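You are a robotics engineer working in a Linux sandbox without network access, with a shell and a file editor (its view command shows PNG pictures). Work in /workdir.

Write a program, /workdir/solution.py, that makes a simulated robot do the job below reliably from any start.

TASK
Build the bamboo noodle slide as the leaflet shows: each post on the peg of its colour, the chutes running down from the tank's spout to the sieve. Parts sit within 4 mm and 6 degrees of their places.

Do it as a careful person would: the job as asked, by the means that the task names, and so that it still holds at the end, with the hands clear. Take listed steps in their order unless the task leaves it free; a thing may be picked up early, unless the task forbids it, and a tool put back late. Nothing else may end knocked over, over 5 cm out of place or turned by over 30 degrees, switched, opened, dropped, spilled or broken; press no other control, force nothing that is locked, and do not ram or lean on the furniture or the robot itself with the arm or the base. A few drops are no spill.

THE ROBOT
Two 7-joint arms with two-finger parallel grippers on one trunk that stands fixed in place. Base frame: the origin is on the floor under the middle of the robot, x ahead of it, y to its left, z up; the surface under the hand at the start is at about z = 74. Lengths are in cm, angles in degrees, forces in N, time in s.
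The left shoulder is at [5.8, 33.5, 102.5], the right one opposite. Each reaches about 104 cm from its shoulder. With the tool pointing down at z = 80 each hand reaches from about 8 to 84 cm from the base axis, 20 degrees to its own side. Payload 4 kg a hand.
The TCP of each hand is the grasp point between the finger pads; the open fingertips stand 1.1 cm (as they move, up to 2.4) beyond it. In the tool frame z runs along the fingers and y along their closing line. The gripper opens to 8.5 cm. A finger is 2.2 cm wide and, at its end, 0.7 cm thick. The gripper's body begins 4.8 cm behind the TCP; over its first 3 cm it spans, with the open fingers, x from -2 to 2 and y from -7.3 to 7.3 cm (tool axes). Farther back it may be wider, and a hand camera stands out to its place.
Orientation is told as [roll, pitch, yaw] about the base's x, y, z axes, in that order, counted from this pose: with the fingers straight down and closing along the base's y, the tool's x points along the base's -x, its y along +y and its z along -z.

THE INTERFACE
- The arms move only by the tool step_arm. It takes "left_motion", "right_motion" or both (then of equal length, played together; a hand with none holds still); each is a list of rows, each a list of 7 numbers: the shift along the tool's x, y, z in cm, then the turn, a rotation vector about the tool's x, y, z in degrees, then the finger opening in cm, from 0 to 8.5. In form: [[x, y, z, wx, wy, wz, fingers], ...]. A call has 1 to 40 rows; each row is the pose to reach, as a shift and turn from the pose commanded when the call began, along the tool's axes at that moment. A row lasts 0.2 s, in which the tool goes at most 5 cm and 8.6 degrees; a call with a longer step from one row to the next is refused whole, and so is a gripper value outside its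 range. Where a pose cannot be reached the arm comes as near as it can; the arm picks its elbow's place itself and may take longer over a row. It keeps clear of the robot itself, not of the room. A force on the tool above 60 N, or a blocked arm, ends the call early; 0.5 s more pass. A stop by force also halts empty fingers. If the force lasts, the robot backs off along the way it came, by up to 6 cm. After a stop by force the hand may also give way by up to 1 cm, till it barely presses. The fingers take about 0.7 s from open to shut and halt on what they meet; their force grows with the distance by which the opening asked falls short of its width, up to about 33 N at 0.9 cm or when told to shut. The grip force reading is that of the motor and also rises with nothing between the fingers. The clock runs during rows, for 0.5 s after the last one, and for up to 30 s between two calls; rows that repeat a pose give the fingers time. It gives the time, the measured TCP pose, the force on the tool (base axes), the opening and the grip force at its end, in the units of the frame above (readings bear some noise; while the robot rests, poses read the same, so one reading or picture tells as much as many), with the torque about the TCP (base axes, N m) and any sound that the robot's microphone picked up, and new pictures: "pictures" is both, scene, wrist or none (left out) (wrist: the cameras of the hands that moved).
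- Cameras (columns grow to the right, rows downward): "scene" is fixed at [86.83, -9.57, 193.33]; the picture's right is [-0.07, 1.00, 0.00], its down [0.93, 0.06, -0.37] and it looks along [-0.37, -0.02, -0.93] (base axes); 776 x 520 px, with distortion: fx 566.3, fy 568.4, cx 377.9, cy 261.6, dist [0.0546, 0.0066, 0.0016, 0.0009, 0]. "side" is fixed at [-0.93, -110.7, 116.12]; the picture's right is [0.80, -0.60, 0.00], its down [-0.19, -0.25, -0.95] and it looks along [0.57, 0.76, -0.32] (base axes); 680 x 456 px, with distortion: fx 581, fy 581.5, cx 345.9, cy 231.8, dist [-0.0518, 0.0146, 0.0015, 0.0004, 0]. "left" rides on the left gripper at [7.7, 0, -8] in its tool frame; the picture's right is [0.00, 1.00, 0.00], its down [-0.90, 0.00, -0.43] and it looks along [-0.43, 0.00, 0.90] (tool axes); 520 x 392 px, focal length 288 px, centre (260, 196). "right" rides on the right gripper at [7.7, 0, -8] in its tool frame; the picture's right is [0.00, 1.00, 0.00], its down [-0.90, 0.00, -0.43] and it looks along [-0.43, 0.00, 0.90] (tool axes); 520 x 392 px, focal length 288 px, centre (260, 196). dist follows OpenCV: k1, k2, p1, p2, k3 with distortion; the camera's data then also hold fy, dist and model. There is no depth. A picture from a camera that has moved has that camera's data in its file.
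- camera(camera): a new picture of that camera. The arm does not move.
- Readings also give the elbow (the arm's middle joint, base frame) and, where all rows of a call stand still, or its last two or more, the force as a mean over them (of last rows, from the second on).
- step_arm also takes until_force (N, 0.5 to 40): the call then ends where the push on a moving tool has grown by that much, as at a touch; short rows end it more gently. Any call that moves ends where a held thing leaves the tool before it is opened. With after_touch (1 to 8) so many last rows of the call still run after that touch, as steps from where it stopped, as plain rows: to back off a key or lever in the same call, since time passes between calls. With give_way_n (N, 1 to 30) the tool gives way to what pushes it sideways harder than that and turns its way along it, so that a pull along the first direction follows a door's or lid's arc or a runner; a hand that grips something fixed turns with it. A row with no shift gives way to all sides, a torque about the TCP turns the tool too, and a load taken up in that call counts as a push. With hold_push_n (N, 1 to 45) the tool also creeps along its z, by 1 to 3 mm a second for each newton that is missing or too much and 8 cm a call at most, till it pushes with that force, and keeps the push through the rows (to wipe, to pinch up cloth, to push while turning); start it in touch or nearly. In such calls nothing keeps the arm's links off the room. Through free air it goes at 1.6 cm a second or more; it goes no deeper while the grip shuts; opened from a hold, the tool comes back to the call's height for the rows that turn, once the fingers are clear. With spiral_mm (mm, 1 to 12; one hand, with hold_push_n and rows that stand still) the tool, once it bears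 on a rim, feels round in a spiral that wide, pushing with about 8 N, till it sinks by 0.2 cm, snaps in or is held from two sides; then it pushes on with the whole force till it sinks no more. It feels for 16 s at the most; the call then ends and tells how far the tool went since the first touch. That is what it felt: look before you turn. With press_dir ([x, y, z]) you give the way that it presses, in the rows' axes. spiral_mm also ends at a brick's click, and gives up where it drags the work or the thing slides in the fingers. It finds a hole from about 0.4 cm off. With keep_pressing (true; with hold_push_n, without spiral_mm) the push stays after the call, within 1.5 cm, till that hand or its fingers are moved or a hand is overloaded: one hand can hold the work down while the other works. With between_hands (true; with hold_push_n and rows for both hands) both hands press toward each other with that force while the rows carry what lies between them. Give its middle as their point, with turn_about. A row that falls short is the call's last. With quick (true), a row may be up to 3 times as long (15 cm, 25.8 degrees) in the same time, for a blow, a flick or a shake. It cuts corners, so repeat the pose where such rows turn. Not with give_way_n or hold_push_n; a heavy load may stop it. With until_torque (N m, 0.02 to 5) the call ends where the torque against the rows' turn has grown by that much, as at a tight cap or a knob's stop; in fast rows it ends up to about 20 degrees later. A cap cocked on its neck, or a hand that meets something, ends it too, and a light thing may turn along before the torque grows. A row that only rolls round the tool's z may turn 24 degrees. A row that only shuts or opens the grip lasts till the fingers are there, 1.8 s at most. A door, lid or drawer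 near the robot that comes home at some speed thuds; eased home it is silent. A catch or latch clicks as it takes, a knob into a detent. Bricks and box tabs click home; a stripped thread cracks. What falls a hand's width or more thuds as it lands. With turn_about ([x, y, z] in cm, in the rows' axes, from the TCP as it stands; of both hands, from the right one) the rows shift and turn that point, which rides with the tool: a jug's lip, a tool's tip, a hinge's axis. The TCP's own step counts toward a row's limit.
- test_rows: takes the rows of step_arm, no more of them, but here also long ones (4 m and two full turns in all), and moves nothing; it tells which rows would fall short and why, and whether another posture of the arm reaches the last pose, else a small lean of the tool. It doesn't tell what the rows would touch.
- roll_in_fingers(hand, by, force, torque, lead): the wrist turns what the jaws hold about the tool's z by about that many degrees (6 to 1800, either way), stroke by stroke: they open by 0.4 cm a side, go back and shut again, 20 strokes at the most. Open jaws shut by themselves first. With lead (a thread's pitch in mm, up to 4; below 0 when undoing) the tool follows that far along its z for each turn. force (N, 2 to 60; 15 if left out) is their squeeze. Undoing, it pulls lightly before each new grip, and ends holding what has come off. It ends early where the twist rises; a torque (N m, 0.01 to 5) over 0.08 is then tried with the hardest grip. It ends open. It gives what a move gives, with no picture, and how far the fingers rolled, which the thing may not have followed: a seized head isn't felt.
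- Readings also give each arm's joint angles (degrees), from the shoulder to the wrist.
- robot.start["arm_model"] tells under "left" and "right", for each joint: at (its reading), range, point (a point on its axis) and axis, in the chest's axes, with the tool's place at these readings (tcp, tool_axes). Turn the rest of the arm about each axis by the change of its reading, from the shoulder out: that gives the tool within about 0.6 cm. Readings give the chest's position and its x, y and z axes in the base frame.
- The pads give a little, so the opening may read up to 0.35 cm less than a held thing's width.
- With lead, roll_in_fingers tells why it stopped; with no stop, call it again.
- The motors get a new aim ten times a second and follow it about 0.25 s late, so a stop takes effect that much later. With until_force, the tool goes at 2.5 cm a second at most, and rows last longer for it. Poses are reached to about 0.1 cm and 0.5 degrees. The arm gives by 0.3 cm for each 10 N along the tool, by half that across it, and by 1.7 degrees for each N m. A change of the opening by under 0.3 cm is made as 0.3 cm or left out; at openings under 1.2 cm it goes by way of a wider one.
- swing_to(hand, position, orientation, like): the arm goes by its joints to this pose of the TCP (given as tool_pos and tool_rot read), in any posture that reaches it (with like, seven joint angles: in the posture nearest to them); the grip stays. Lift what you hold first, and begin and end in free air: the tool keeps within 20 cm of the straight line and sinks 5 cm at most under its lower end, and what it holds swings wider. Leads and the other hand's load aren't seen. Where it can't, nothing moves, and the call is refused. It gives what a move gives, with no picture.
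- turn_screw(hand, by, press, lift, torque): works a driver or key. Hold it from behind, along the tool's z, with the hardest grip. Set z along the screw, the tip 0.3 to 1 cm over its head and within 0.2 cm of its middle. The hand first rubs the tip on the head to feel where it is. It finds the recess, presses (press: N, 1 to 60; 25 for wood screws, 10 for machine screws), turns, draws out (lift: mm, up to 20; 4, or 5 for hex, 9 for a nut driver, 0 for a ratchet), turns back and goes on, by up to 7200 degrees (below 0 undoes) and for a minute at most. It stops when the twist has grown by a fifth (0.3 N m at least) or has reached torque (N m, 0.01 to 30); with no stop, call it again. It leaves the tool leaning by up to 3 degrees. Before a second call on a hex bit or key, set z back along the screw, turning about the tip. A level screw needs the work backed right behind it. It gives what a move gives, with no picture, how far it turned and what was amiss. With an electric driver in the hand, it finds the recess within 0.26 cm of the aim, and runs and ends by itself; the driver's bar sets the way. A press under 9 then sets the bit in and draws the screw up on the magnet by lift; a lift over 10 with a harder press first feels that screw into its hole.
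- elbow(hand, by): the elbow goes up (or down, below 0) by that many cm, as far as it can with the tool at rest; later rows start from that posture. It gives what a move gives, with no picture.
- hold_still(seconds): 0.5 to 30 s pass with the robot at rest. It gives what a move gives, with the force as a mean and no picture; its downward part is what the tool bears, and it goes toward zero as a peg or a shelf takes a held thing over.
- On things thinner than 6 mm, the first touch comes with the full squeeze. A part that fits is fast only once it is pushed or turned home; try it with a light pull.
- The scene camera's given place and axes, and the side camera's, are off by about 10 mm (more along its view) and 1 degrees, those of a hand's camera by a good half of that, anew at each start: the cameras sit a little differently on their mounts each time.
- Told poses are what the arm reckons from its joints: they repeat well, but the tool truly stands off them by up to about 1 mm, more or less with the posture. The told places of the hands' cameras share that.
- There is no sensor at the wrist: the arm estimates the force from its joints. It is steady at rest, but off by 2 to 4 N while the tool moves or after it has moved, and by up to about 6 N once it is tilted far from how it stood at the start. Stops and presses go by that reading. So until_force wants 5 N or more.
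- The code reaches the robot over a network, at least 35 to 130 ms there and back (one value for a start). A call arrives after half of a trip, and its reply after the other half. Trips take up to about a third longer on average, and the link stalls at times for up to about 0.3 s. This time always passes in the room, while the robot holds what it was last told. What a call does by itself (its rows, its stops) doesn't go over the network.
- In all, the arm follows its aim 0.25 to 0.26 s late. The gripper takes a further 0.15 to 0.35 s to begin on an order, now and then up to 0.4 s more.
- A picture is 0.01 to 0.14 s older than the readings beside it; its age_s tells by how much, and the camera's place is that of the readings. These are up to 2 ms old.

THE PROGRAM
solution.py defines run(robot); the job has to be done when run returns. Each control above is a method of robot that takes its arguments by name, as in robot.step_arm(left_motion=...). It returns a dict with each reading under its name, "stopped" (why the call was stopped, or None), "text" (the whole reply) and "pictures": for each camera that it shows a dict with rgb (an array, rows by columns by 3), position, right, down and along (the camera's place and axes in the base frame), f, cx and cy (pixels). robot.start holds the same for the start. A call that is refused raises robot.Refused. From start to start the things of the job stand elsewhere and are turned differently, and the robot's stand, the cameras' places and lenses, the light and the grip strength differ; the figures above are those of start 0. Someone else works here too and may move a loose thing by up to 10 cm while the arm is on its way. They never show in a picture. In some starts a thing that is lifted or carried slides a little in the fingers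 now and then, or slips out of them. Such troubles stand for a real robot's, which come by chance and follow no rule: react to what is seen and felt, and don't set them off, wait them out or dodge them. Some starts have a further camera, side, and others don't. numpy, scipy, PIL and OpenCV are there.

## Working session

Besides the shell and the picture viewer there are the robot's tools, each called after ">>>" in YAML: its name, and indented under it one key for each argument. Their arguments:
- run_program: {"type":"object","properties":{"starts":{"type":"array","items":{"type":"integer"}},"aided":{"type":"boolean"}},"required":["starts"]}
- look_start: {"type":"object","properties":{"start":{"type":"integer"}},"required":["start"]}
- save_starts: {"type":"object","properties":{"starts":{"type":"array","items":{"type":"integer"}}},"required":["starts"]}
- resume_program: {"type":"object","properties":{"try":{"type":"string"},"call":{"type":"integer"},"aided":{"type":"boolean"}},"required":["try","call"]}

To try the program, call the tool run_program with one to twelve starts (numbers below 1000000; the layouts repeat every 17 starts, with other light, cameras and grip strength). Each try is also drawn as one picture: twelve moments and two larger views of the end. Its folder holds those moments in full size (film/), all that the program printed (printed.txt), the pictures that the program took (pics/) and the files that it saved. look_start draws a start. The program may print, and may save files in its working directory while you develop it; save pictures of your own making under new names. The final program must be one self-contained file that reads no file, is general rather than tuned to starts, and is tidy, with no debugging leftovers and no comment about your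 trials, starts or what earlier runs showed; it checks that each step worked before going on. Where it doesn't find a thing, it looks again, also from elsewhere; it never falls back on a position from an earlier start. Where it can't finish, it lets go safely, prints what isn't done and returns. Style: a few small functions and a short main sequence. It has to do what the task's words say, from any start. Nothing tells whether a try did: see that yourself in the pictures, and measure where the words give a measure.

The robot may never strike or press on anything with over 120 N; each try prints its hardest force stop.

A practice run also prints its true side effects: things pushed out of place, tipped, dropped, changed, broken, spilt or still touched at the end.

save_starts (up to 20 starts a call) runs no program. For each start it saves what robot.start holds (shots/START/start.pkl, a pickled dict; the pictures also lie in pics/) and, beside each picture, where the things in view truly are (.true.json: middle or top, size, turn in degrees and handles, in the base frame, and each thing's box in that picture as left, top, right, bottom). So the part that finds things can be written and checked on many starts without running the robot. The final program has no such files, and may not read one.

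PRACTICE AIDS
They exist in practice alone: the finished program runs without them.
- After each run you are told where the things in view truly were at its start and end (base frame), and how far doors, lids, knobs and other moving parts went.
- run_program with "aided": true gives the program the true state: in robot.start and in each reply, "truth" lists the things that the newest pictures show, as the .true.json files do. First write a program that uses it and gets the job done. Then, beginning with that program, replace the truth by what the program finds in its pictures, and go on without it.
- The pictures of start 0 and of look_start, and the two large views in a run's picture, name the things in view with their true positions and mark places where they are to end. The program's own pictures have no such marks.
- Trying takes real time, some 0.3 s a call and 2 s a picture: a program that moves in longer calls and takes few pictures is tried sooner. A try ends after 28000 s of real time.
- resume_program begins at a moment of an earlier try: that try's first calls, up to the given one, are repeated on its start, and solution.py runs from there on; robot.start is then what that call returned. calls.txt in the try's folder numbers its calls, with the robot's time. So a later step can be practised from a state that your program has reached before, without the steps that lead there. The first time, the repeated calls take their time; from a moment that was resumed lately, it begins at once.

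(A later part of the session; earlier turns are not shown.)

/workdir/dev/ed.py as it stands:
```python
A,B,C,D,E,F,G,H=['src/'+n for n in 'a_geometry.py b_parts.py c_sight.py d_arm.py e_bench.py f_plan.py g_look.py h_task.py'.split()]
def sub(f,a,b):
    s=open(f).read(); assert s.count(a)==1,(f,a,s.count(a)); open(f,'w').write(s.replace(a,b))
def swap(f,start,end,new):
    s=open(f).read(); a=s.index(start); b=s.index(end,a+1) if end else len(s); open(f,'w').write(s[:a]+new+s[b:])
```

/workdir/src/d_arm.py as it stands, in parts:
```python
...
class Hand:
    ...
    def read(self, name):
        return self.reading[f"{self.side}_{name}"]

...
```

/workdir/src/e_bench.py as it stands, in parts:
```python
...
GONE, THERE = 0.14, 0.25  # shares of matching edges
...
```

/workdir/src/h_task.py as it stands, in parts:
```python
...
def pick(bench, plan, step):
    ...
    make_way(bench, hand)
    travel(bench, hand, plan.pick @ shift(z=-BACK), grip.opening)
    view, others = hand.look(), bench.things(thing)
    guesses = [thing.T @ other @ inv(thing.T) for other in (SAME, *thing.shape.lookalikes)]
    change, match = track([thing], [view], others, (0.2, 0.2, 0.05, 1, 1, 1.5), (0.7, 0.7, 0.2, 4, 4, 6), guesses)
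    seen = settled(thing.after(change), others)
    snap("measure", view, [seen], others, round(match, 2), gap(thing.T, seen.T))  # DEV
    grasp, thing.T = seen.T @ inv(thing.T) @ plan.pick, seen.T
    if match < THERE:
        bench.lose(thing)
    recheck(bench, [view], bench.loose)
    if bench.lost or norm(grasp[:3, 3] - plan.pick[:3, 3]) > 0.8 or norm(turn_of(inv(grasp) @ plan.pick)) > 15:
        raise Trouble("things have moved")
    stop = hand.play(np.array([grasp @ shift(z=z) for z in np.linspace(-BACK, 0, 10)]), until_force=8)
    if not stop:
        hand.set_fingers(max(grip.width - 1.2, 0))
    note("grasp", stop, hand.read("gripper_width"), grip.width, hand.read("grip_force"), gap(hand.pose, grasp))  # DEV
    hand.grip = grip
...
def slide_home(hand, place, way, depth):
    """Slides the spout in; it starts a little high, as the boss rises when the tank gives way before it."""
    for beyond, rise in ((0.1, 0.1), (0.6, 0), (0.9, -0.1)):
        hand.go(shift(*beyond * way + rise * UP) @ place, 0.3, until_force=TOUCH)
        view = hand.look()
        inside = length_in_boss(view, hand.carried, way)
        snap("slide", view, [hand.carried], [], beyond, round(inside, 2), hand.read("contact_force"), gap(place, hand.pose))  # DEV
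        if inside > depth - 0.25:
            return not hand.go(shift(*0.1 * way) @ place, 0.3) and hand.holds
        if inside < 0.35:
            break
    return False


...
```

```bash
cd /workdir && cat src/g_look.py; cat dev/mk.sh; ls dev; ls
```

```text
# ---------------------------------------------------------------- moving about and looking

SURVEY = {"right": [(48, -5, -90), (62, -25, -90), (40, -42, -90), (55, -54, -90), (42, -74, 90), (62, -52, 90),
                    (44, -34, 90)],
          "left": [(62, 24, 90), (42, 12, 90), (55, -5, 90), (44, 4, -90), (60, 20, -90), (42, 36, -90)]}
CAMERA = np.array([7.7, 0, -8])
CAMERA_SLANT = 25.6


def sits_at(thing, goal):
    """Whether a thing is within the task's tolerance of a pose."""
    off, shape = inv(goal) @ thing.T, thing.shape
    turned = min(angle((off @ spin)[:3, 2], UP) for spin in shape.spins) if shape.is_round else norm(turn_of(off))
    return norm(moved(off, shape.centre) - shape.centre) < 0.4 and turned < 6


class Bench:
    """The hands, and what is known to stand where; lost things keep the pose in which they were last seen."""

    def __init__(self, robot):
        self.hands = [Hand(robot, side) for side in SURVEY]
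        self.base, self.area, self.surveyed = None, WORK_AREA, False
        self.setbacks, self.random = 0, np.random.default_rng(0)
        self.fixtures, self.loose, self.lost, self.built = [], [], [], {}

    def things(self, *without):
        everything = (self.base, *self.fixtures, *self.built.values(), *self.loose)
        return [thing for thing in everything if thing not in without]

    def room(self, *without):
        return Room(self.things(*without) + self.lost)

    def missing(self):
        held = [hand.load for hand in self.hands if hand.load]
        return list((Counter(KIT) - Counter(thing.shape for thing in self.things() + held)).elements())

    def whims(self, count):
        """Random costs that vary the choice of grip after setbacks."""
        return self.random.uniform(0, 1.5 * self.setbacks, count)

    def to_do(self):
        return [index for index in range(len(STEPS)) if index not in self.built]

    def carries(self, thing):
        return any(self.built.get(k) is thing for index in self.built for k, _ in STEPS[index].anchors)

    def add(self, thing):
        """Notes a thing as built if it sits in a free place of its kind, and else as loose."""
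        for index in self.to_do():
            step = STEPS[index]
            if step.shape is thing.shape and all(k in self.built for k, _ in step.anchors):
                if sits_at(thing, self.goal(step)):
                    self.built[index] = thing
                    return
        self.loose.append(settled(thing, self.things()))

    def remove(self, thing):
        self.loose = [other for other in self.loose if other is not thing]
        self.built = {index: other for index, other in self.built.items() if other is not thing}

    def lose(self, thing):
        self.remove(thing)
        self.lost.append(thing)

    def move_base(self, change):
        for thing in (self.base, *self.built.values()):
            thing.T = change @ thing.T

    def way(self, step):
        return self.base.T[:3, :3] @ step.way

    def goal(self, step):
        """Where a step's part belongs, given where the parts that carry it really stand."""
        goal = self.base.T @ step.T
        if not step.anchors:
            return goal
        meant = np.array([moved(self.base.T @ STEPS[k].T, point) for k, point in step.anchors])
        found = np.array([moved(self.built[k].T, point) for k, point in step.anchors])
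        yaw = heading(found[-1] - found[0]) - heading(meant[-1] - meant[0])
        offset = step.share * (found - meant).mean(0)[:2]
        return nudged(goal, np.r_[offset, 0, 0, 0, yaw], moved(inv(goal), meant.mean(0)))


def viewpoint(place, yaw, off):
    """The tool pose that has the camera at a place, looking so many degrees off straight down."""
    return shift(*place) @ turn(z=yaw) @ turn(y=CAMERA_SLANT - off) @ FINGERS_DOWN @ shift(*-CAMERA)


def travel(bench, hand, goal, opening=WIDE_OPEN):
    """Goes to a pose, clear of everything known, and sets an empty hand's opening on the way."""
    opening = hand.opening if hand.load else opening
    legs = route(hand, goal, bench.room(), opening, bench.area[0, 0]) if bench.base else high_route(hand, goal)
    up, *onward = (paced(leg, pace) for leg, pace in zip(legs, (2.5, 3, 2.5) if hand.load else (3.5, 4.6, 3)))
    stop = hand.play(np.vstack([up, *onward]), [hand.opening] * len(up) + [opening] * sum(map(len, onward)))
    note("travel", hand.side, goal[:3, 3], stop, gap(hand.pose, goal), hand.read("joint angles"))  # DEV
    if stop or norm(hand.pose[:3, 3] - goal[:3, 3]) > 0.8:
        raise Trouble(f"the {hand.side} hand was stopped on its way")
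    hand.raise_elbow()


def park(bench, hand):
    """Takes a hand out of the way, high at its own side."""
    goal = poses_of([42, 62 * SIDES[hand.side], CRUISE, 0, 0, 180])
    if norm(hand.pose[:3, 3] - goal[:3, 3]) > 2:
        travel(bench, hand, goal)
    if hand.twisted and not hand.load:
        hand.untwist()
        note("untwist", hand.read("joint angles"), gap(goal, hand.pose))  # DEV


def make_way(bench, hand):
    """Readies a hand for work: the other one is parked, and so is this one if its arm is twisted."""
    for other in sorted(bench.hands, key=lambda other: other is hand):
        if other is not hand or hand.twisted:
            park(bench, other)


def sweep(bench, scatter=0):
    """Views of the whole table, from places scattered by so much."""
    views = []
    for hand in bench.hands:
        make_way(bench, hand)
        for x, y, yaw in SURVEY[hand.side]:
            aside = shift(*bench.random.uniform(-scatter, scatter, 2))
            travel(bench, hand, aside @ viewpoint((x, y, CRUISE + 9), yaw, 12))
            views.append(hand.look())
    return views


def vantage_points(hand, target, room, height):
    """The poses from which a hand's camera can look down on a point from a height above it."""
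    poses = np.array([viewpoint(target + height * (UP - np.tan(np.radians(off)) * turn(z=yaw)[:3, 0]), yaw, off)
                      for off in (22, 38) for yaw in range(0, 360, 20)])
    poses = poses[slack(hand.side, poses) > 12]
    return [T for T in poses if min(room.gaps(hand.side, T, gripper_boxes(0, WIDE_OPEN))) > 2.5]


def look_around(bench, target, count, hands, height=29):
    """Views of a point from sides far apart, by whichever of the hands has most choice."""
    def novelty(T):
        return min([angle(T[:3, 0], other[:3, 0]) for other in chosen], default=0) + 40 * bench.random.random()

    choices = {hand: vantage_points(hand, target, bench.room(), height) for hand in hands}
    hand, chosen, views = max(hands, key=lambda hand: len(choices[hand])), [], []
    for _ in choices[hand][:count]:
        chosen.append(max(choices[hand], key=novelty))
    make_way(bench, hand)
    for T in sorted(chosen, key=lambda T: abs(course_of(hand.side, T)[5] - hand.course[5])):
        travel(bench, hand, T)
        views.append(hand.look())
    return views


def shows(views, thing, others):
    """Whether enough of a thing's edges lie open to the views to judge it by."""
    views = [view for view in views if view.inside(view.project(thing.centre)[0])]
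    return sum(len(outline(view, [thing], others).points) for view in views) > 40


def recheck(bench, views, things):
    """Counts those of the things as lost that the views should show but don't, from the top down."""
    for thing in sorted(things, key=lambda thing: -thing.centre[2]):
        others = bench.things(thing)
        if not bench.carries(thing) and shows(views, thing, others):
            match = refit(thing, views, others, (0.2, 0.2, 0.15, 2, 2, 2))[1]
            if match < GONE:
                note("gone", round(match, 2), desc(thing))  # DEV
                snap("gone", views[0], [thing], others)  # DEV
                bench.lose(thing)


def confirm(bench, index, views):
    """Measures a built part; it is built no longer if it sits wrong, also when looked at from other sides."""
    thing, others = bench.built[index], bench.things(bench.built[index])
    for again in (False, True):
        if again:
            views = views + look_around(bench, thing.centre, 3, [views[0].hand], height=26)
        change, match = track([thing], views, others, FLAT * (0.12, 0.12, 1, 1, 1, 1), (0.5, 0.5, 0.5, 4, 4, 3))
        seen = thing.after(change)
        snap("placed", views[-1], [seen], others, index, round(match, 2), gap(thing.T, seen.T), gap(bench.goal(STEPS[index]), seen.T)[:3])  # DEV
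        if match > THERE and sits_at(seen, bench.goal(STEPS[index])):
            thing.T = seen.T
            return
    bench.remove(thing)
    (bench.loose if match > THERE else bench.lost).append(seen)
    raise Trouble(f"the {thing.shape.name} does not sit in its place")


def find_missing(bench, views, area, least):
    for shape in bench.missing():
        hints = [thing for thing in bench.lost if thing.shape is shape]
        score, thing = search(shape, views, bench.things(), area, hints)
        note("search", round(score, 2), desc(thing), truth_near(thing))  # DEV
        if score > least:
            bench.add(thing)


def survey(bench, scatter):
    """Finds the base, calibrates the cameras on it and finds everything else."""
    bench.base = None
    views = sweep(bench, scatter)
    for hand in bench.hands:
        hand.grey = grey_of([view.raw for view in views if view.hand is hand])
    bench.base = find_base(views)
    bench.fixtures = [find_leaflet(views, bench.base)]
    for hand in bench.hands[::-1]:
        views += look_around(bench, bench.base.centre, 2, [hand])
    bench.base = calibrate(bench.hands, views, bench.base)
    bench.fixtures = [find_leaflet(views, bench.base)]
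    bench.area = Evidence(views, [bench.base], *WORK_AREA).table()
    bench.fixtures += find_trays(views, bench.things(), bench.area)
    note("base", desc(bench.base), bench.area.ravel(), *map(desc, bench.fixtures))  # DEV
    find_missing(bench, views, bench.area, LEAST)
    bench.surveyed = True


def follow_base(bench):
    """Finds the base again, with all that is built on it."""
    views = look_around(bench, bench.base.centre, 3, bench.hands)
    site = [bench.base, *bench.built.values()]
    guesses = [T @ end @ inv(bench.base.T) for end in (SAME, turn(z=180))
               for T in Evidence(views, [], *bench.area).candidates(BASE, 0, TABLE_TOP, 2)]
    change, match = track(site, views, bench.things(*site), FLAT * 0.3, FLAT * 1.5, [SAME, *guesses])
    note("follow", round(match, 2), gap(bench.base.T, change @ bench.base.T))  # DEV
    if match > THERE:
        bench.move_base(change)
    recheck(bench, views, [*bench.loose, *bench.built.values()])


def look_for_missing(bench):
    """Looks for what is missing, first near where it was last seen and then all over the table."""
    if bench.base in bench.lost:
        bench.lost.remove(bench.base)
        follow_base(bench)
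    if bench.lost:
        low, high = bench.area
        middle = np.clip(bench.lost[0].centre[:2], low + 3, high - 3)
        views = look_around(bench, np.r_[middle, TABLE_TOP + 2], 3, bench.hands)
        recheck(bench, views, [*bench.loose, *bench.built.values()])
        find_missing(bench, views, np.clip([middle - 20, middle + 20], low, high), SURE)
    if bench.missing():
        views = sweep(bench, scatter=4)
        recheck(bench, views, [*bench.loose, *bench.built.values()])
        find_missing(bench, views, bench.area, LEAST)
    bench.lost = []
cd /workdir; if [ "$1" = final ]; then cat src/*.py | grep -v '# DEV$' > solution.py; else cat src/*.py dev/tail.py > solution.py; fi; python -c "import solution"; wc -l solution.py
all4.sh
cal0.pkl
cal1.pkl
cal10.pkl
cal11.pkl
cal12.pkl
cal13.pkl
cal14.pkl
cal15.pkl
cal16.pkl
cal2.pkl
cal3.pkl
cal4.pkl
cal5.pkl
cal6.pkl
cal7.pkl
cal8.pkl
cal9.pkl
ed.py
extra_spout.py
found0.pkl
found1.pkl
found10.pkl
found11.pkl
found12.pkl
found13.pkl
found14.pkl
found15.pkl
found16.pkl
found2.pkl
found3.pkl
found4.pkl
found5.pkl
found6.pkl
found7.pkl
found8.pkl
found9.pkl
miss.py
mk.sh
ms.py
off.py
ortho.py
pix.pkl
res.py
shp.py
survey0.py
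sv.py
t1.py
t10.py
t11.py
t12.py
t13.py
t14.py
t15.py
t16.py
t17.py
t18.py
t19.py
t2.py
t20.py
t21.py
t22.py
t3.py
t4.py
t5.py
t6.py
t7.py
t8.py
t9.py
tail.py
tr.sh
z.py
z2.py
calib0.py
dev
fitshape.py
fs1.py
fs2.py
fs3.py
lib0.py
mont.py
p1.pkl
p2.pkl
p3.pkl
pics
runs
shapes_dev.py
shots
solution.py
src
start0
util.py
v
```

```bash
cd /workdir && ls runs | tail -30; grep -h "slide" runs/02[0-5]*/printed.txt | cut -c1-200 | tail -70; cat dev/tail.py
```

```text
017_start7
017_start8
017_start9
018_start9
019_start10
019_start11
019_start12
019_start13
020_start0
020_start14
020_start15
020_start16
021_start12
021_start2
021_start3
021_start4
022_start2
023_start17
023_start18
023_start19
023_start20
023_start21
023_start22
024_start18
025_start21
025_start23
025_start24
025_start25
025_start26
025_start27
The slide is built.
The slide is built.
The slide is built.
The slide is built.
The slide is built.
The slide is built.
The slide is built.
The slide is built.
The slide is built.
The slide is built.
The slide is built.
The slide is built.
The slide is built.
The slide is built.
The slide is built.
The slide is built.
The slide is built.
The slide is built.
The slide is built.
The slide is built.


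import pickle, time, traceback, os
np.set_printoptions(precision=2, suppress=True, linewidth=250)
LOG = dict(f=None, n=0, t=0, calls=0, truth=None, snaps=[])
SH = {x.name: x for x in [BASE, LEAFLET, *KIT, *TRAYS]}
def note(*a):
    if LOG['f'] is None: LOG['f'] = open('log.txt', 'w')
    a = [np.round(np.array(x, float), 2) if isinstance(x, (list, np.ndarray)) else x for x in a]
    print(f"[{LOG['calls']} {LOG['t']:.0f}s]", *[str(x).replace('\n', ' ') for x in a], file=LOG['f'], flush=True)
def desc(t):
    return f'{t.shape.name} {t.centre.round(2)} yaw {heading(t.T[:3,0]):.1f} tilt {angle(t.T[:3,2],UP):.1f}'
def gap(A, B):
    return np.r_[B[:3, 3] - A[:3, 3], turn_of(B @ inv(A))].round(2)
def truth_near(t):
    tr = LOG['truth']; tr = tr['things'] if isinstance(tr, dict) else tr
    if not tr: return ''
    b = min(tr, key=lambda x: norm(np.array(x['centre']) - t.centre))
    return f"true {b['centre']} {b['yaw']} {b['tilt']}" if norm(np.array(b['centre']) - t.centre) < 3 else ''
def snap(name, v, things, others, *a):
    LOG['n'] += 1
    note(name, f"#{LOG['n']}", *a, desc(things[0]), truth_near(things[0]))
    LOG['snaps'].append(dict(n=LOG['n'], name=name, png=cv2.imencode('.png', v.raw)[1] if not LOG['snaps'] or LOG.get('v') is not v else None, told=v.told, mount=v.hand.mount, grey=v.hand.grey,
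        side=v.hand.side, pose=v.gripper.T, width=v.hand.read('gripper_width'), things=[(t.shape.name, t.T) for t in things], others=[(t.shape.name, t.T) for t in others], truth=LOG['truth']))
    LOG['v'] = v
class Proxy:
    def __init__(s, r): s.r = r; s.start = r.start; s.Refused = r.Refused; s.f = open('replies.txt', 'w')
    def __getattr__(s, name):
        def call(**k):
            LOG['calls'] += 1
            o = getattr(s.r, name)(**k)
            LOG['t'] = o.get('time_s', LOG['t'])
            if name == 'camera': LOG['truth'] = o.get('truth')
            print(LOG['calls'], name, {a: (len(b), np.round(b[-1], 2).tolist()) if a.endswith('motion') else b for a, b in k.items()}, o['text'].replace('\n', ' | ')[:1500] if name != 'camera' else '', file=s.f, flush=True)
            if LOG['calls'] > MAXCALLS: raise SystemExit
            return o
        return call
MAXCALLS = 900
RESUME = None
def dump(t): return None if t is None else (t.shape.name, t.T)
def undump(d): return None if d is None else Thing(SH[d[0]], d[1])
real_survey = survey
STATES = {}
def checkpoint(bench, index):
    if RESUME and len(RESUME) > 2 and index > RESUME[2]: raise SystemExit
    if index in STATES: return
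    STATES[index] = dict(call=LOG['calls'], base=dump(bench.base), area=bench.area, fixtures=list(map(dump, bench.fixtures)), loose=list(map(dump, bench.loose)),
        built={k: dump(t) for k, t in bench.built.items()}, hands=[(h.mount, h.grey, h.opening) for h in bench.hands])
    pickle.dump(STATES, open('states.pkl', 'wb'))
    note('STEP', index)
def survey(bench, scatter):
    if not RESUME: return real_survey(bench, scatter)
    d = RESUME[0]; LOG['calls'] = d['call']
    bench.base, bench.area, bench.fixtures, bench.loose = undump(d['base']), d['area'], list(map(undump, d['fixtures'])), list(map(undump, d['loose']))
    bench.built = {k: undump(t) for k, t in d['built'].items()}; bench.surveyed = True
    for h, (h.mount, h.grey, h.opening) in ((h, x) for h, x in zip(bench.hands, d['hands'])): pass
real_run = run
def run(robot):
    t = time.process_time()
    try: real_run(Proxy(robot))
    except BaseException: note('CRASH', traceback.format_exc()); print(traceback.format_exc()[-600:])
    note('cpu', time.process_time() - t)
    pickle.dump(LOG['snaps'], open('snaps.pkl', 'wb'))
```

```bash
cd /workdir && for d in runs/019* runs/02[0-5]*; do echo $d; grep -h "\] slide" $d/log.txt | cut -c1-110; grep "\] placed" $d/log.txt | tail -1 | cut -c1-200; done
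```

```text
runs/019_start10
[261 632s] slide #83 0.1 1.45 [ 0.8 -0.6 -1.2] [-0.09 -0.    0.07  0.15 -0.12 -0.  ] spout [ 36.89 -17.62  94.
[273 660s] placed #92 17 0.58 [-0.27 -0.06 -0.09 -0.06  2.55 -0.11] [-0.07 -0.04 -0.09] spout [ 37.01 -17.56  93.93] yaw -178.6 tilt 92.6 true [37.0, -17.5, 93.9] -179.0 19
runs/019_start11
[308 720s] slide #99 0.1 1.25 [ 0.  -2.5  0.6] [-0.03  0.07  0.11  0.31 -0.14 -0.22] spout [ 55.16 -17.26  94.
[310 721s] slide #100 0.6 1.45 [ 0.7 -2.7  2.2] [ 0.07  0.67  0.02 -0.18  0.37  0.28] spout [ 55.23 -16.67  94
[324 756s] placed #109 17 0.46 [ 0.04  0.03 -0.    0.   -0.    0.99] [-0.08 -0.18 -0.  ] spout [ 55.25 -17.43  94.02] yaw 0.3 tilt 90.0 true [55.2, -17.4, 93.9] -89.0 142
runs/019_start12
[163 374s] placed #40 6 0.38 [-0.02  0.08  0.   -0.   -0.    0.  ] [-0.02  0.08  0.  ] yellow post [ 55.73 -14.27  80.  ] yaw 156.1 tilt 0.0 true [56.0, -14.4, 80.0] -65.0 0
runs/019_start13
[273 626s] slide #91 0.1 0.95 [-3.3 -2.2  1.1] [-0.01  0.07  0.19 -0.25  0.18  0.07] spout [60.15 -7.2  94.19]
[275 627s] slide #92 0.6 1.3 [-2.7 -1.5  2.8] [ 0.03  0.58  0.05 -0.15  0.19  0.07] spout [60.19 -6.68 94.06] 
[294 677s] placed #102 17 0.53 [ 0.03  0.02 -0.    0.   -0.    0.08] [ 0.02 -0.02 -0.19] spout [60.22 -7.22 93.83] yaw 1.9 tilt 88.5 true [60.2, -7.3, 93.9] -90.0 150
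runs/020_start0
[279 654s] slide #86 0.1 1.45 [-0.2 -0.9  0.5] [-0.01  0.03  0.06 -0.09 -0.12  0.01] spout [ 56.9  -12.73  94.
[291 672s] placed #95 17 0.46 [-0.02  0.02 -0.    0.   -0.    0.15] [ 0.01 -0.04 -0.  ] spout [ 56.9  -12.86  94.02] yaw 47.3 tilt 90.0 true [56.9, -12.9, 93.9] 89.0 16
runs/020_start14
[259 592s] slide #83 0.1 0.8 [-1.1 -1.5  0.5] [-0.03  0.08  0.17  0.14  0.04  0.07] spout [ 60.18 -21.52  94.1
[261 594s] slide #84 0.6 1.5 [-1.  -1.1  1.6] [ 0.07  0.59 -0.06  0.14  0.04  0.07] spout [ 60.28 -21.01  93.9
[273 614s] placed #93 17 0.6 [ 0.01  0.13 -0.08  3.06 -0.08  0.22] [-0.05 -0.02 -0.08] spout [ 60.19 -21.64  93.94] yaw 88.6 tilt 93.1 true [60.1, -21.7, 93.9] -92.0 176
runs/020_start15
[268 643s] slide #84 0.1 1.3 [ 0.2 -2.2  1. ] [ 0.05  0.13  0.14 -0.35 -0.23  0.17] spout [ 60.83 -22.33  94.1
[282 678s] placed #93 17 0.51 [ 0.03 -0.01 -0.08  3.11 -0.06  2.02] [ 0.04  0.03 -0.08] spout [ 60.77 -22.45  93.94] yaw 6.3 tilt 93.1 true [60.7, -22.4, 93.9] -89.0 44
runs/020_start16
[380 882s] slide #111 0.1 1.1 [ 0.7  0.3 -4.1] [ 0.01  0.09  0.09 -0.11  0.24 -0.08] spout [ 55.68 -18.15  94.
[382 883s] slide #112 0.6 1.35 [ 1.   0.3 -3.6] [ 0.02  0.62  0.01  0.09 -0.24  0.48] spout [ 55.69 -17.61  94
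[394 902s] placed #121 17 0.46 [-0.03  0.18 -0.04  4.94  0.04  0.24] [-0.03 -0.09 -0.04] spout [ 55.7  -18.33  93.98] yaw 90.5 tilt 85.1 true [55.7, -18.4, 93.9] -90.0 16
runs/021_start12
[321 749s] slide #104 0.1 0.65 [ 0.9 -0.3  1.2] [-0.13 -0.03  0.12 -0.21 -0.18 -0.22] spout [ 38.49 -14.27  94
[323 751s] slide #105 0.6 1.0 [1.2 0.2 2.1] [-0.53 -0.06  0.08  0.27  0.07 -0.31] spout [ 38.09 -14.28  94.1 ]
[325 752s] slide #106 0.9 1.45 [2.9 0.1 2.9] [-0.8  -0.04 -0.02 -0.21 -0.18  0.28] spout [ 37.83 -14.29  93.99
[337 779s] placed #115 17 0.62 [-0.04  0.01  0.11 -0.03  0.44  0.22] [ 0.16 -0.02 -0.09] spout [ 38.83 -14.3   93.93] yaw -173.9 tilt 94.0 true [38.9, -14.3, 93.9] 7.0 170
runs/021_start2
[289 672s] placed #90 16 0.59 [ 0.01  0.01 -0.    0.   -0.    0.  ] [ 0.01  0.01 -0.  ] lid [49.97  3.64 99.29] yaw -134.6 tilt 0.0 true [50.0, 3.7, 99.2] -113.0 0
runs/021_start3
[261 604s] slide #83 0.1 0.2 [ 1.1 -0.2  1.6] [-0.03 -0.32  0.3   0.08  0.15 -0.28] spout [ 57.38 -17.13  94.3
[267 616s] slide #87 0.1 1.5 [-0.1  1.4  0.6] [0.06 0.15 0.17 0.   0.04 0.03] spout [ 57.42 -16.67  94.19] yaw
[279 636s] placed #96 17 0.49 [-0.01  0.03 -0.    0.   -0.   -0.16] [-0.05 -0.03 -0.  ] spout [ 57.33 -16.79  94.02] yaw 2.0 tilt 90.0 true [57.4, -16.9, 93.9] -92.0 16
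runs/021_start4
[277 657s] slide #91 0.1 1.4 [-0.3  0.6 -0.5] [-0.08  0.15  0.06 -0.07  0.42  0.08] spout [51.24 -2.11 94.08] 
[291 686s] placed #100 17 0.49 [ 0.01  0.13 -0.14  3.41  0.05  0.41] [ 0.02 -0.11 -0.14] spout [51.38 -2.39 93.88] yaw 91.1 tilt 93.4 true [51.4, -2.4, 93.9] 91.0 157
runs/022_start2
[312 731s] slide #7 0.1 1.4 [-0.9 -1.  -1.5] [-0.02  0.09  0.03 -0.14 -0.07 -0.13] spout [50.16 -1.67 94.05] y
[324 750s] placed #16 17 0.49 [-0.06  0.04 -0.    0.    0.    0.03] [-0.09 -0.06 -0.  ] spout [50.03 -1.76 94.02] yaw 81.0 tilt 90.0 true [50.0, -1.9, 93.9] -89.0 19
runs/023_start17
[278 682s] slide #84 0.1 1.3 [-0.2 -0.2  0.7] [-0.02  0.12  0.08 -0.25  0.11  0.  ] spout [ 56.79 -12.9   94.0
[290 703s] placed #93 17 0.61 [ 0.01  0.08 -0.14  3.25 -0.01  0.18] [ 0.02 -0.05 -0.14] spout [ 56.88 -13.01  93.88] yaw 89.9 tilt 93.3 true [56.9, -13.0, 93.9] 90.0 21
runs/023_start18
[318 731s] slide #111 0.1 1.25 [-1.8 -1.   1.5] [ 0.02  0.03  0.1   0.11  0.16 -0.23] spout [ 59.04 -17.9   94
[320 733s] slide #112 0.6 1.45 [-1.2 -1.3  3. ] [-0.01  0.63  0.07 -0.09  0.16  0.07] spout [ 59.   -17.31  94
[333 753s] placed #121 17 0.45 [-0.03  0.11 -0.    0.    0.   -0.02] [-0.06  0.05 -0.  ] spout [ 58.91 -17.82  94.02] yaw 75.3 tilt 90.0 true [58.9, -18.0, 93.9] 91.0 57
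runs/023_start19
[335 795s] slide #109 0.1 1.3 [0.4 0.9 1.6] [ 0.01  0.03  0.06 -0.27  0.18 -0.36] spout [50.04 -1.81 94.07] ya
[347 814s] placed #118 17 0.55 [-0.01  0.12 -0.2   2.64  0.03 -0.13] [ 0.03  0.06 -0.2 ] spout [50.14 -1.74 93.82] yaw 90.5 tilt 92.6 true [50.1, -1.8, 93.9] 91.0 4
runs/023_start20
[260 622s] slide #83 0.1 0.9 [ 2.1 -1.5  0.1] [ 0.    0.14  0.13 -0.08 -0.22 -0.06] spout [ 57.45 -16.79  94.1
[262 624s] slide #84 0.6 1.45 [ 1.1 -0.9  0.1] [ 0.03  0.6  -0.01 -0.08  0.28 -0.07] spout [ 57.47 -16.33  94.
[274 647s] placed #93 17 0.56 [ 0.01  0.08 -0.1   4.75 -0.04 -0.14] [ 0.   -0.22 -0.1 ] spout [ 57.42 -17.1   93.92] yaw 89.5 tilt 94.7 true [57.3, -17.1, 93.8] -91.0 10
runs/023_start21
[499 1122s] slide #87 0.1 1.4 [-0.8  0.9  1.2] [ 0.08  0.18  0.14  0.   -0.06  0.  ] spout [51.59 -2.07 94.16]
[513 1152s] placed #96 17 0.54 [-0.02  0.16 -0.07  3.39  0.15 -0.03] [-0.04  0.04 -0.07] spout [51.5  -2.21 93.95] yaw 92.5 tilt 93.4 true [51.4, -2.3, 93.9] 92.0 175
runs/023_start22
[269 636s] slide #85 0.1 1.5 [-0.5 -2.  -1.2] [ 0.    0.17  0.07 -0.17  0.27 -0.05] spout [ 57.52 -16.28  94.0
[282 667s] placed #94 17 0.48 [ 0.07  0.09 -0.13  3.11 -0.06  1.34] [-0.02 -0.05 -0.13] spout [ 57.52 -16.61  93.89] yaw 5.7 tilt 93.1 true [57.5, -16.6, 93.9] 90.0 47
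runs/024_start18
[269 582s] placed #55 14 0.69 [ 0.04  0.01  0.    0.   -0.    0.13] [0.04 0.01 0.  ] chute [ 58.87 -24.99  89.67] yaw -88.9 tilt 0.0 true [58.9, -25.2, 89.6] -89.0 0
runs/025_start21
[331 785s] slide #103 0.1 1.4 [-0.4 -0.5  1. ] [ 0.02  0.11  0.12 -0.14 -0.05  0.02] spout [51.32 -2.07 94.13]
[344 815s] placed #112 17 0.46 [-0.02  0.11 -0.    0.    0.    0.41] [ 0.01 -0.05 -0.  ] spout [51.48 -2.27 94.02] yaw 82.3 tilt 90.0 true [51.4, -2.3, 93.9] 91.0 168
runs/025_start23
[310 785s] slide #102 0.1 1.5 [-1.5 -2.1 -0.2] [ 0.04  0.13  0.03 -0.02  0.11 -0.13] spout [ 55.01 -16.44  94.
[324 816s] placed #111 17 0.51 [ 0.05  0.1  -0.    0.   -0.    0.29] [-0.01 -0.07 -0.  ] spout [ 54.89 -16.69  94.02] yaw -0.5 tilt 90.0 true [54.9, -16.8, 93.9] -89.0 141
runs/025_start24
[321 801s] slide #103 0.1 1.25 [-1.1  0.9  2.1] [ 0.01  0.11  0.15 -0.09 -0.1  -0.01] spout [51.41 -2.3  94.17
[323 802s] slide #104 0.6 1.25 [-2.3  0.7  4.6] [ 0.06  0.63 -0.01  0.01 -0.09 -0.01] spout [51.46 -1.78 94.01
[325 804s] slide #105 0.9 1.2 [-2.2  0.5  5. ] [-0.06  0.81 -0.03  0.12 -0.17 -0.03] spout [51.34 -1.6  94.  ]
[331 816s] slide #109 0.1 1.1 [-1.1  1.5  3.2] [ 0.05  0.04  0.08 -0.09  0.15  0.18] spout [51.48 -2.37 94.09]
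[333 818s] slide #110 0.6 1.1 [-2.3 -0.1  4.6] [ 0.01  0.64  0.02 -0.07  0.06  0.14] spout [51.45 -1.77 94.04]
[335 819s] slide #111 0.9 1.15 [-1.2  0.8  6.3] [ 0.03  0.85 -0.02  0.04 -0.02 -0.39] spout [51.49 -1.56 94.  
[341 832s] slide #115 0.1 0.65 [-1.7  0.7  3.1] [ 0.01  0.13  0.09  0.12 -0.2  -0.13] spout [51.35 -2.25 94.29
[343 834s] slide #116 0.6 1.4 [-1.4  1.6  1.9] [ 0.03  0.6   0.07 -0.34  0.09  0.31] spout [51.35 -1.79 94.24]
[357 868s] placed #125 17 0.43 [-0.13 -0.16  0.   -0.    0.    0.45] [ 0.01 -0.12 -0.36] spout [51.44 -2.57 93.66] yaw 2.0 tilt 88.5 true [51.5, -2.5, 93.9] 90.0 42
runs/025_start25
[277 662s] slide #89 0.1 1.1 [-1.7  1.1 -0.2] [ 0.01  0.07  0.11 -0.16 -0.09 -0.05] spout [ 55.49 -17.56  94.1
[279 664s] slide #90 0.6 1.35 [ 1.2  0.9 -1.8] [-0.03  0.58  0.01 -0.06 -0.09 -0.05] spout [ 55.45 -17.04  94.
[291 683s] placed #99 17 0.45 [-0.    0.16 -0.07  3.67  0.15  1.21] [ 0.01 -0.   -0.07] spout [ 55.48 -17.53  93.95] yaw 93.0 tilt 93.7 true [55.4, -17.5, 93.9] -87.0 17
runs/025_start26
[292 721s] slide #91 0.1 1.1 [-2.5 -2.9 -1.5] [ 0.05  0.06  0.15  0.06 -0.16  0.06] spout [ 55.35 -17.3   94.1
[294 722s] slide #92 0.6 1.4 [-2.1 -3.5 -0.9] [-0.06  0.68  0.12 -0.14 -0.06  0.06] spout [ 55.23 -16.69  94.1
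[306 744s] placed #101 17 0.54 [-0.01  0.11 -0.07  4.01  0.   -0.17] [-0.04 -0.02 -0.07] spout [ 55.26 -17.39  93.95] yaw 6.8 tilt 94.0 true [55.2, -17.4, 93.9] 90.0 125
runs/025_start27
[276 665s] slide #86 0.1 1.35 [-0.5  1.3  0.1] [-0.09  0.04  0.13 -0.   -0.3   0.09] spout [ 36.92 -17.51  94.
[288 691s] placed #95 17 0.37 [-0.1  -0.08 -0.   -0.    0.   -0.05] [ 0.1  -0.09 -0.  ] spout [ 37.12 -17.61  94.02] yaw -179.4 tilt 90.0 true [37.1, -17.5, 93.9] -178.0 12
```

```bash
cd /workdir && python - <<'E'
exec(open('dev/ed.py').read())
sub(H, "for beyond, rise in ((0.1, 0.1), (0.6, 0), (0.9, -0.1)):", "for beyond, rise, short in ((0.1, 0.1, 0.22), (0.6, 0, 0.32), (0.9, -0.1, 0.42)):")
sub(H, "if inside > depth - 0.25:", "if inside > depth - short:")
sub(H, """    if match < THERE:
        bench.lost.append(bench.base)""", """    if match < (GONE + THERE) / 2:
        bench.lost.append(bench.base)""")
E
sh dev/mk.sh
```

```text
1910 solution.py
```

>>> run_program:
  starts: [28,29,30,31,32,33]

```text
start 28: the program ran to its end; ended at 731 s after 300 calls; force stops 0; side effects: none; picture: runs/026_start28/film.png
truly, at the start (base frame, cm): noodle slide base middle [47.0, -24.0, 75.7], turned -90.0 degrees; red-banded bamboo post middle [48.0, -3.0, 77.3], turned -125.0 degrees; red-banded bamboo post middle [73.4, 2.2, 76.5], turned -145.0 degrees; yellow-banded bamboo post middle [51.0, 4.2, 79.2], turned -90.0 degrees; yellow-banded bamboo post middle [29.7, -19.8, 78.4], turned 52.0 degrees; blue-banded bamboo post middle [51.0, 10.4, 81.1], turned -90.0 degrees; blue-banded bamboo post middle [57.8, 10.4, 81.1], turned -90.0 degrees; white-banded bamboo post middle [51.0, 16.6, 82.8], turned -90.0 degrees; white-banded bamboo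 post middle [57.8, 16.6, 82.8], turned -90.0 degrees; bamboo chute middle [46.5, -53.7, 77.2], turned 92.0 degrees; bamboo chute middle [53.3, -53.5, 77.2], turned 92.0 degrees; bamboo chute middle [60.1, -53.3, 77.2], turned -88.0 degrees; bamboo water tank middle [56.9, 28.1, 78.0], turned -80.0 degrees; cane spout middle [64.8, 17.1, 74.6], turned -3.0 degrees; tank lid middle [29.7, 5.9, 75.8], turned 2.0 degrees; striped dipping cup middle [44.9, 9.6, 77.1], turned 8.0 degrees
truly, at the end (base frame, cm): noodle slide base middle [47.0, -24.0, 75.7], turned -90.0 degrees; red-banded bamboo post middle [37.9, -33.1, 78.1], turned 176.0 degrees; red-banded bamboo post middle [37.9, -22.1, 78.1], turned -174.0 degrees; yellow-banded bamboo post middle [53.4, -34.5, 80.0], turned -90.0 degrees; yellow-banded bamboo post middle [42.4, -34.4, 80.0], turned 36.0 degrees; blue-banded bamboo post middle [55.2, -19.0, 81.9], turned -90.0 degrees; blue-banded bamboo post middle [55.2, -30.0, 81.9], turned 75.0 degrees; white-banded bamboo post middle [52.6, -11.8, 83.6], turned -90.0 degrees; white-banded bamboo post middle [57.8, -11.8, 83.6], turned -90.0 degrees; bamboo chute middle [37.9, -27.6, 82.0], turned 90.0 degrees; bamboo chute middle [55.2, -24.5, 89.6], turned -90.0 degrees; bamboo chute middle [47.9, -34.5, 85.8], turned 180.0 degrees; bamboo water tank middle [55.2, -12.6, 94.6], turned -90.0 degrees; cane spout middle [55.2, -17.5, 93.9], turned -88.0 degrees; tank lid middle [55.2, -11.9, 99.2], turned -72.0 degrees; striped dipping cup middle [46.6, -28.0, 77.9], turned -38.0 degrees
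The slide is built.

start 29: the program ran to its end; ended at 768 s after 322 calls; force stops 0; side effects: none; picture: runs/026_start29/film.png
truly, at the start (base frame, cm): noodle slide base middle [46.2, -21.8, 75.7], turned 6.0 degrees; red-banded bamboo post middle [51.0, -2.0, 77.3], turned -90.0 degrees; red-banded bamboo post middle [47.1, 15.7, 77.3], turned 99.0 degrees; yellow-banded bamboo post middle [51.0, 4.2, 79.2], turned -90.0 degrees; yellow-banded bamboo post middle [58.3, 26.4, 78.4], turned -41.0 degrees; blue-banded bamboo post middle [51.0, 10.4, 81.1], turned -90.0 degrees; blue-banded bamboo post middle [57.8, 10.4, 81.1], turned -90.0 degrees; white-banded bamboo post middle [51.0, 16.6, 82.8], turned -90.0 degrees; white-banded bamboo post middle [57.8, 16.6, 82.8], turned -90.0 degrees; bamboo chute middle [44.9, -56.2, 77.2], turned 108.0 degrees; bamboo chute middle [51.3, -54.1, 77.2], turned 108.0 degrees; bamboo chute middle [57.8, -51.9, 77.2], turned -72.0 degrees; bamboo water tank middle [71.4, 25.5, 78.0], turned 127.0 degrees; cane spout middle [33.6, 23.0, 74.6], turned 134.0 degrees; tank lid middle [35.2, 6.7, 76.1], turned -90.0 degrees; striped dipping cup middle [43.2, 6.7, 77.1], turned -90.0 degrees
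truly, at the end (base frame, cm): noodle slide base middle [46.2, -21.8, 75.7], turned 6.0 degrees; red-banded bamboo post middle [56.2, -30.0, 78.1], turned -84.0 degrees; red-banded bamboo post middle [45.3, -31.1, 78.1], turned -104.0 degrees; yellow-banded bamboo post middle [56.0, -14.3, 80.0], turned -84.0 degrees; yellow-banded bamboo post middle [57.1, -25.3, 80.0], turned -51.0 degrees; blue-banded bamboo post middle [40.3, -14.2, 81.9], turned -84.0 degrees; blue-banded bamboo post middle [51.3, -13.1, 81.9], turned -128.0 degrees; white-banded bamboo post middle [32.9, -12.4, 83.6], turned -84.0 degrees; white-banded bamboo post middle [33.5, -17.5, 83.6], turned -144.0 degrees; bamboo chute middle [45.8, -13.6, 89.6], turned 6.0 degrees; bamboo chute middle [50.7, -30.6, 82.0], turned -174.0 degrees; bamboo chute middle [56.6, -19.8, 85.8], turned -84.0 degrees; bamboo water tank middle [34.0, -14.8, 94.6], turned 7.0 degrees; cane spout middle [38.7, -14.3, 93.9], turned 6.0 degrees; tank lid middle [33.2, -14.9, 99.2], turned -83.0 degrees; striped dipping cup middle [50.2, -21.8, 77.9], turned -83.0 degrees
Trying again: the tank did not lift.
Trying again: the tank did not lift.
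The slide is built.

start 30: the program ran to its end; ended at 694 s after 297 calls; force stops 0; side effects: none; picture: runs/026_start30/film.png
truly, at the start (base frame, cm): noodle slide base middle [52.0, -14.0, 75.7], turned -90.0 degrees; red-banded bamboo post middle [46.5, 7.8, 77.3], turned 83.0 degrees; red-banded bamboo post middle [82.4, 20.7, 76.5], turned 164.0 degrees; yellow-banded bamboo post middle [56.0, 14.2, 79.2], turned -90.0 degrees; yellow-banded bamboo post middle [47.8, 24.1, 79.2], turned -128.0 degrees; blue-banded bamboo post middle [56.0, 20.4, 81.1], turned -90.0 degrees; blue-banded bamboo post middle [62.8, 20.4, 81.1], turned -90.0 degrees; white-banded bamboo post middle [56.0, 26.6, 82.8], turned -90.0 degrees; white-banded bamboo post middle [62.8, 26.6, 82.8], turned -90.0 degrees; bamboo chute middle [53.0, -44.8, 77.2], turned 93.0 degrees; bamboo chute middle [60.5, -53.3, 77.2], turned -87.0 degrees; bamboo chute middle [66.5, -44.1, 77.2], turned -87.0 degrees; bamboo water tank middle [48.3, 33.3, 78.0], turned 93.0 degrees; cane spout middle [56.8, 33.8, 74.6], turned 31.0 degrees; tank lid middle [37.5, 32.1, 75.7], turned -5.0 degrees; striped dipping cup middle [48.2, 16.7, 77.1], turned -90.0 degrees
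truly, at the end (base frame, cm): noodle slide base middle [52.0, -14.0, 75.7], turned -90.0 degrees; red-banded bamboo post middle [42.9, -23.1, 78.1], turned 81.0 degrees; red-banded bamboo post middle [43.0, -12.1, 78.1], turned -107.0 degrees; yellow-banded bamboo post middle [58.4, -24.5, 80.0], turned -90.0 degrees; yellow-banded bamboo post middle [47.5, -24.5, 80.0], turned 152.0 degrees; blue-banded bamboo post middle [60.3, -20.0, 81.9], turned 135.0 degrees; blue-banded bamboo post middle [60.2, -9.0, 81.9], turned -105.0 degrees; white-banded bamboo post middle [57.6, -1.7, 83.6], turned -90.0 degrees; white-banded bamboo post middle [62.8, -1.7, 83.6], turned -75.0 degrees; bamboo chute middle [42.9, -17.6, 82.0], turned 90.0 degrees; bamboo chute middle [60.2, -14.4, 89.6], turned -90.0 degrees; bamboo chute middle [53.0, -24.5, 85.8], turned 180.0 degrees; bamboo water tank middle [60.2, -2.5, 94.6], turned -90.0 degrees; cane spout middle [60.2, -7.3, 93.9], turned -90.0 degrees; tank lid middle [60.3, -1.8, 99.2], turned -94.0 degrees; striped dipping cup middle [51.7, -18.0, 77.9], turned -60.0 degrees
Trying again: things have moved.
The slide is built.

start 31: the program ran to its end; ended at 664 s after 299 calls; force stops 0; side effects: none; picture: runs/026_start31/film.png
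truly, at the start (base frame, cm): noodle slide base middle [52.1, -28.3, 75.7], turned -90.0 degrees; red-banded bamboo post middle [56.0, -7.0, 77.3], turned -90.0 degrees; red-banded bamboo post middle [40.5, 18.8, 76.5], turned 89.0 degrees; yellow-banded bamboo post middle [56.0, -0.8, 79.2], turned -90.0 degrees; yellow-banded bamboo post middle [73.4, 15.2, 78.4], turned 116.0 degrees; blue-banded bamboo post middle [56.0, 5.4, 81.1], turned -90.0 degrees; blue-banded bamboo post middle [62.8, 5.4, 81.1], turned -90.0 degrees; white-banded bamboo post middle [56.0, 11.6, 82.8], turned -90.0 degrees; white-banded bamboo post middle [62.8, 11.6, 82.8], turned -90.0 degrees; bamboo chute middle [52.1, -60.1, 77.2], turned 87.0 degrees; bamboo chute middle [58.9, -60.5, 77.2], turned 87.0 degrees; bamboo chute middle [72.6, -67.3, 76.9], turned -16.0 degrees; bamboo water tank middle [52.1, 23.2, 78.0], turned -83.0 degrees; cane spout middle [32.2, 11.6, 74.6], turned 114.0 degrees; tank lid middle [62.7, 19.8, 75.3], turned 147.0 degrees; striped dipping cup middle [48.2, 1.7, 77.1], turned -90.0 degrees
truly, at the end (base frame, cm): noodle slide base middle [52.1, -28.3, 75.7], turned -90.0 degrees; red-banded bamboo post middle [43.0, -26.4, 78.1], turned -89.0 degrees; red-banded bamboo post middle [43.0, -37.4, 78.1], turned 89.0 degrees; yellow-banded bamboo post middle [58.5, -38.7, 80.0], turned -89.0 degrees; yellow-banded bamboo post middle [47.5, -38.8, 80.0], turned 117.0 degrees; blue-banded bamboo post middle [60.2, -23.2, 81.9], turned -89.0 degrees; blue-banded bamboo post middle [60.3, -34.2, 81.9], turned 135.0 degrees; white-banded bamboo post middle [57.7, -16.0, 83.6], turned -105.0 degrees; white-banded bamboo post middle [62.9, -16.0,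 83.6], turned -89.0 degrees; bamboo chute middle [60.3, -28.8, 89.6], turned -90.0 degrees; bamboo chute middle [53.0, -38.8, 85.8], turned 180.0 degrees; bamboo chute middle [43.0, -31.9, 82.0], turned 90.0 degrees; bamboo water tank middle [60.3, -16.8, 94.6], turned -89.0 degrees; cane spout middle [60.4, -21.6, 93.9], turned -90.0 degrees; tank lid middle [60.3, -16.1, 99.2], turned 163.0 degrees; striped dipping cup middle [52.7, -24.5, 77.9], turned -89.0 degrees
The slide is built.

start 32: the program ran to its end; ended at 1713 s after 629 calls; force stops 0; side effects: none; picture: runs/026_start32/film.png
truly, at the start (base frame, cm): noodle slide base middle [52.4, -29.0, 75.7], turned -91.0 degrees; red-banded bamboo post middle [56.0, -7.0, 77.3], turned -90.0 degrees; red-banded bamboo post middle [65.9, 19.2, 76.5], turned -83.0 degrees; yellow-banded bamboo post middle [56.0, -0.8, 79.2], turned -90.0 degrees; yellow-banded bamboo post middle [39.2, 12.9, 79.2], turned -33.0 degrees; blue-banded bamboo post middle [56.0, 5.4, 81.1], turned -90.0 degrees; blue-banded bamboo post middle [62.8, 5.4, 81.1], turned -90.0 degrees; white-banded bamboo post middle [56.0, 11.6, 82.8], turned -90.0 degrees; white-banded bamboo post middle [62.8, 11.6, 82.8], turned -90.0 degrees; bamboo chute middle [49.6, -59.6, 77.2], turned 90.0 degrees; bamboo chute middle [40.6, -79.1, 76.4], turned -170.0 degrees; bamboo chute middle [62.0, -54.7, 77.2], turned 137.0 degrees; bamboo water tank middle [47.4, 9.3, 78.8], turned -90.0 degrees; cane spout middle [69.7, 10.5, 74.6], turned -68.0 degrees; tank lid middle [51.5, 20.2, 75.3], turned -111.0 degrees; striped dipping cup middle [48.0, -6.8, 77.1], turned -141.0 degrees
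truly, at the end (base frame, cm): noodle slide base middle [52.3, -29.0, 75.7], turned -91.0 degrees; red-banded bamboo post middle [43.0, -38.0, 78.1], turned -89.0 degrees; red-banded bamboo post middle [43.2, -27.0, 78.1], turned -128.0 degrees; yellow-banded bamboo post middle [47.5, -39.4, 80.0], turned -140.0 degrees; yellow-banded bamboo post middle [58.5, -39.6, 80.0], turned -46.0 degrees; blue-banded bamboo post middle [60.7, -24.2, 81.9], turned -108.0 degrees; blue-banded bamboo post middle [60.4, -35.1, 81.9], turned -50.0 degrees; white-banded bamboo post middle [63.3, -17.0, 83.6], turned -106.0 degrees; white-banded bamboo post middle [58.1, -16.9, 83.6], turned -112.0 degrees; bamboo chute middle [56.6, -28.3, 78.3], turned -91.0 degrees; bamboo chute middle [43.1, -32.5, 82.0], turned 89.0 degrees; bamboo chute middle [53.0, -39.6, 85.8], turned 179.0 degrees; bamboo water tank middle [60.7, -17.7, 94.6], turned -91.0 degrees; cane spout middle [47.0, -1.0, 75.4], turned 0.0 degrees; tank lid middle [60.7, -16.8, 99.2], turned -103.0 degrees; striped dipping cup middle [52.8, -25.3, 77.9], turned -141.0 degrees
Trying again: the right hand was stopped on its way.
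Trying again: the right hand was stopped on its way.
Trying again: the right hand was stopped on its way.
Trying again: the fingers missed the chute.
Trying again: the fingers missed the chute.
Trying again: the spout cannot be placed in this grip.
Trying again: the base is not where it was.
Trying again: the chute cannot be reached.
Trying again: the chute cannot be reached.
Trying again: the chute cannot be reached.
Trying again: the chute cannot be reached.
Trying again: the chute cannot be reached.
Trying again: the chute cannot be reached.
Trying again: the chute cannot be reached.
Trying again: the chute cannot be reached.
Trying again: the chute cannot be reached.
Trying again: the chute cannot be reached.
Trying again: the chute cannot be reached.
Trying again: the chute cannot be reached.
Stopped: the chute could not be put in its place.
Not in place: chute, spout.

start 33: the program ran to its end; ended at 947 s after 320 calls; force stops 0; side effects: none; picture: runs/026_start33/film.png
truly, at the start (base frame, cm): noodle slide base middle [47.7, -25.0, 75.7], turned -89.0 degrees; red-banded bamboo post middle [51.0, -2.0, 77.3], turned -90.0 degrees; red-banded bamboo post middle [73.9, 9.4, 76.5], turned 60.0 degrees; yellow-banded bamboo post middle [51.0, 4.2, 79.2], turned -90.0 degrees; yellow-banded bamboo post middle [58.1, 6.0, 79.2], turned 22.0 degrees; blue-banded bamboo post middle [51.0, 10.4, 81.1], turned -90.0 degrees; blue-banded bamboo post middle [57.8, 10.4, 81.1], turned -90.0 degrees; white-banded bamboo post middle [51.0, 16.6, 82.8], turned -90.0 degrees; white-banded bamboo post middle [57.8, 16.6, 82.8], turned -90.0 degrees; bamboo chute middle [47.1, -55.4, 77.2], turned 94.0 degrees; bamboo chute middle [54.2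, -60.7, 77.2], turned -89.0 degrees; bamboo chute middle [60.7, -54.5, 77.2], turned -86.0 degrees; bamboo water tank middle [31.7, 23.3, 78.4], turned 10.0 degrees; cane spout middle [33.6, 10.1, 75.4], turned -178.0 degrees; tank lid middle [44.7, 27.9, 75.3], turned 166.0 degrees; striped dipping cup middle [43.2, 6.7, 77.1], turned -90.0 degrees
truly, at the end (base frame, cm): noodle slide base middle [47.7, -25.0, 75.7], turned -89.0 degrees; red-banded bamboo post middle [38.5, -23.2, 78.1], turned -89.0 degrees; red-banded bamboo post middle [38.8, -34.2, 78.1], turned 16.0 degrees; yellow-banded bamboo post middle [54.3, -35.4, 80.0], turned -89.0 degrees; yellow-banded bamboo post middle [43.3, -35.5, 80.0], turned 39.0 degrees; blue-banded bamboo post middle [55.9, -19.9, 81.9], turned -89.0 degrees; blue-banded bamboo post middle [56.0, -30.9, 81.9], turned 136.0 degrees; white-banded bamboo post middle [53.2, -12.7, 83.6], turned -104.0 degrees; white-banded bamboo post middle [58.4, -12.7, 83.6], turned -89.0 degrees; bamboo chute middle [38.6, -28.7, 82.0], turned 91.0 degrees; bamboo chute middle [48.8, -35.5, 85.8], turned -179.0 degrees; bamboo chute middle [54.2, -55.2, 76.5], turned -100.0 degrees; bamboo water tank middle [31.7, 23.3, 78.4], turned 10.0 degrees; cane spout middle [33.6, 10.1, 75.4], turned -178.0 degrees; tank lid middle [44.7, 27.9, 75.3], turned 166.0 degrees; striped dipping cup middle [47.4, -29.1, 77.9], turned -44.0 degrees
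Trying again: the right hand was stopped on its way.
Trying again: things have moved.
Trying again: things have moved.
Trying again: things have moved.
Trying again: things have moved.
Trying again: things have moved.
Trying again: things have moved.
Trying again: things have moved.
Trying again: things have moved.
Trying again: the chute cannot be reached.
Trying again: the chute cannot be reached.
Trying again: things have moved.
Stopped: the chute could not be put in its place.
Not in place: chute, tank, lid, spout.
```

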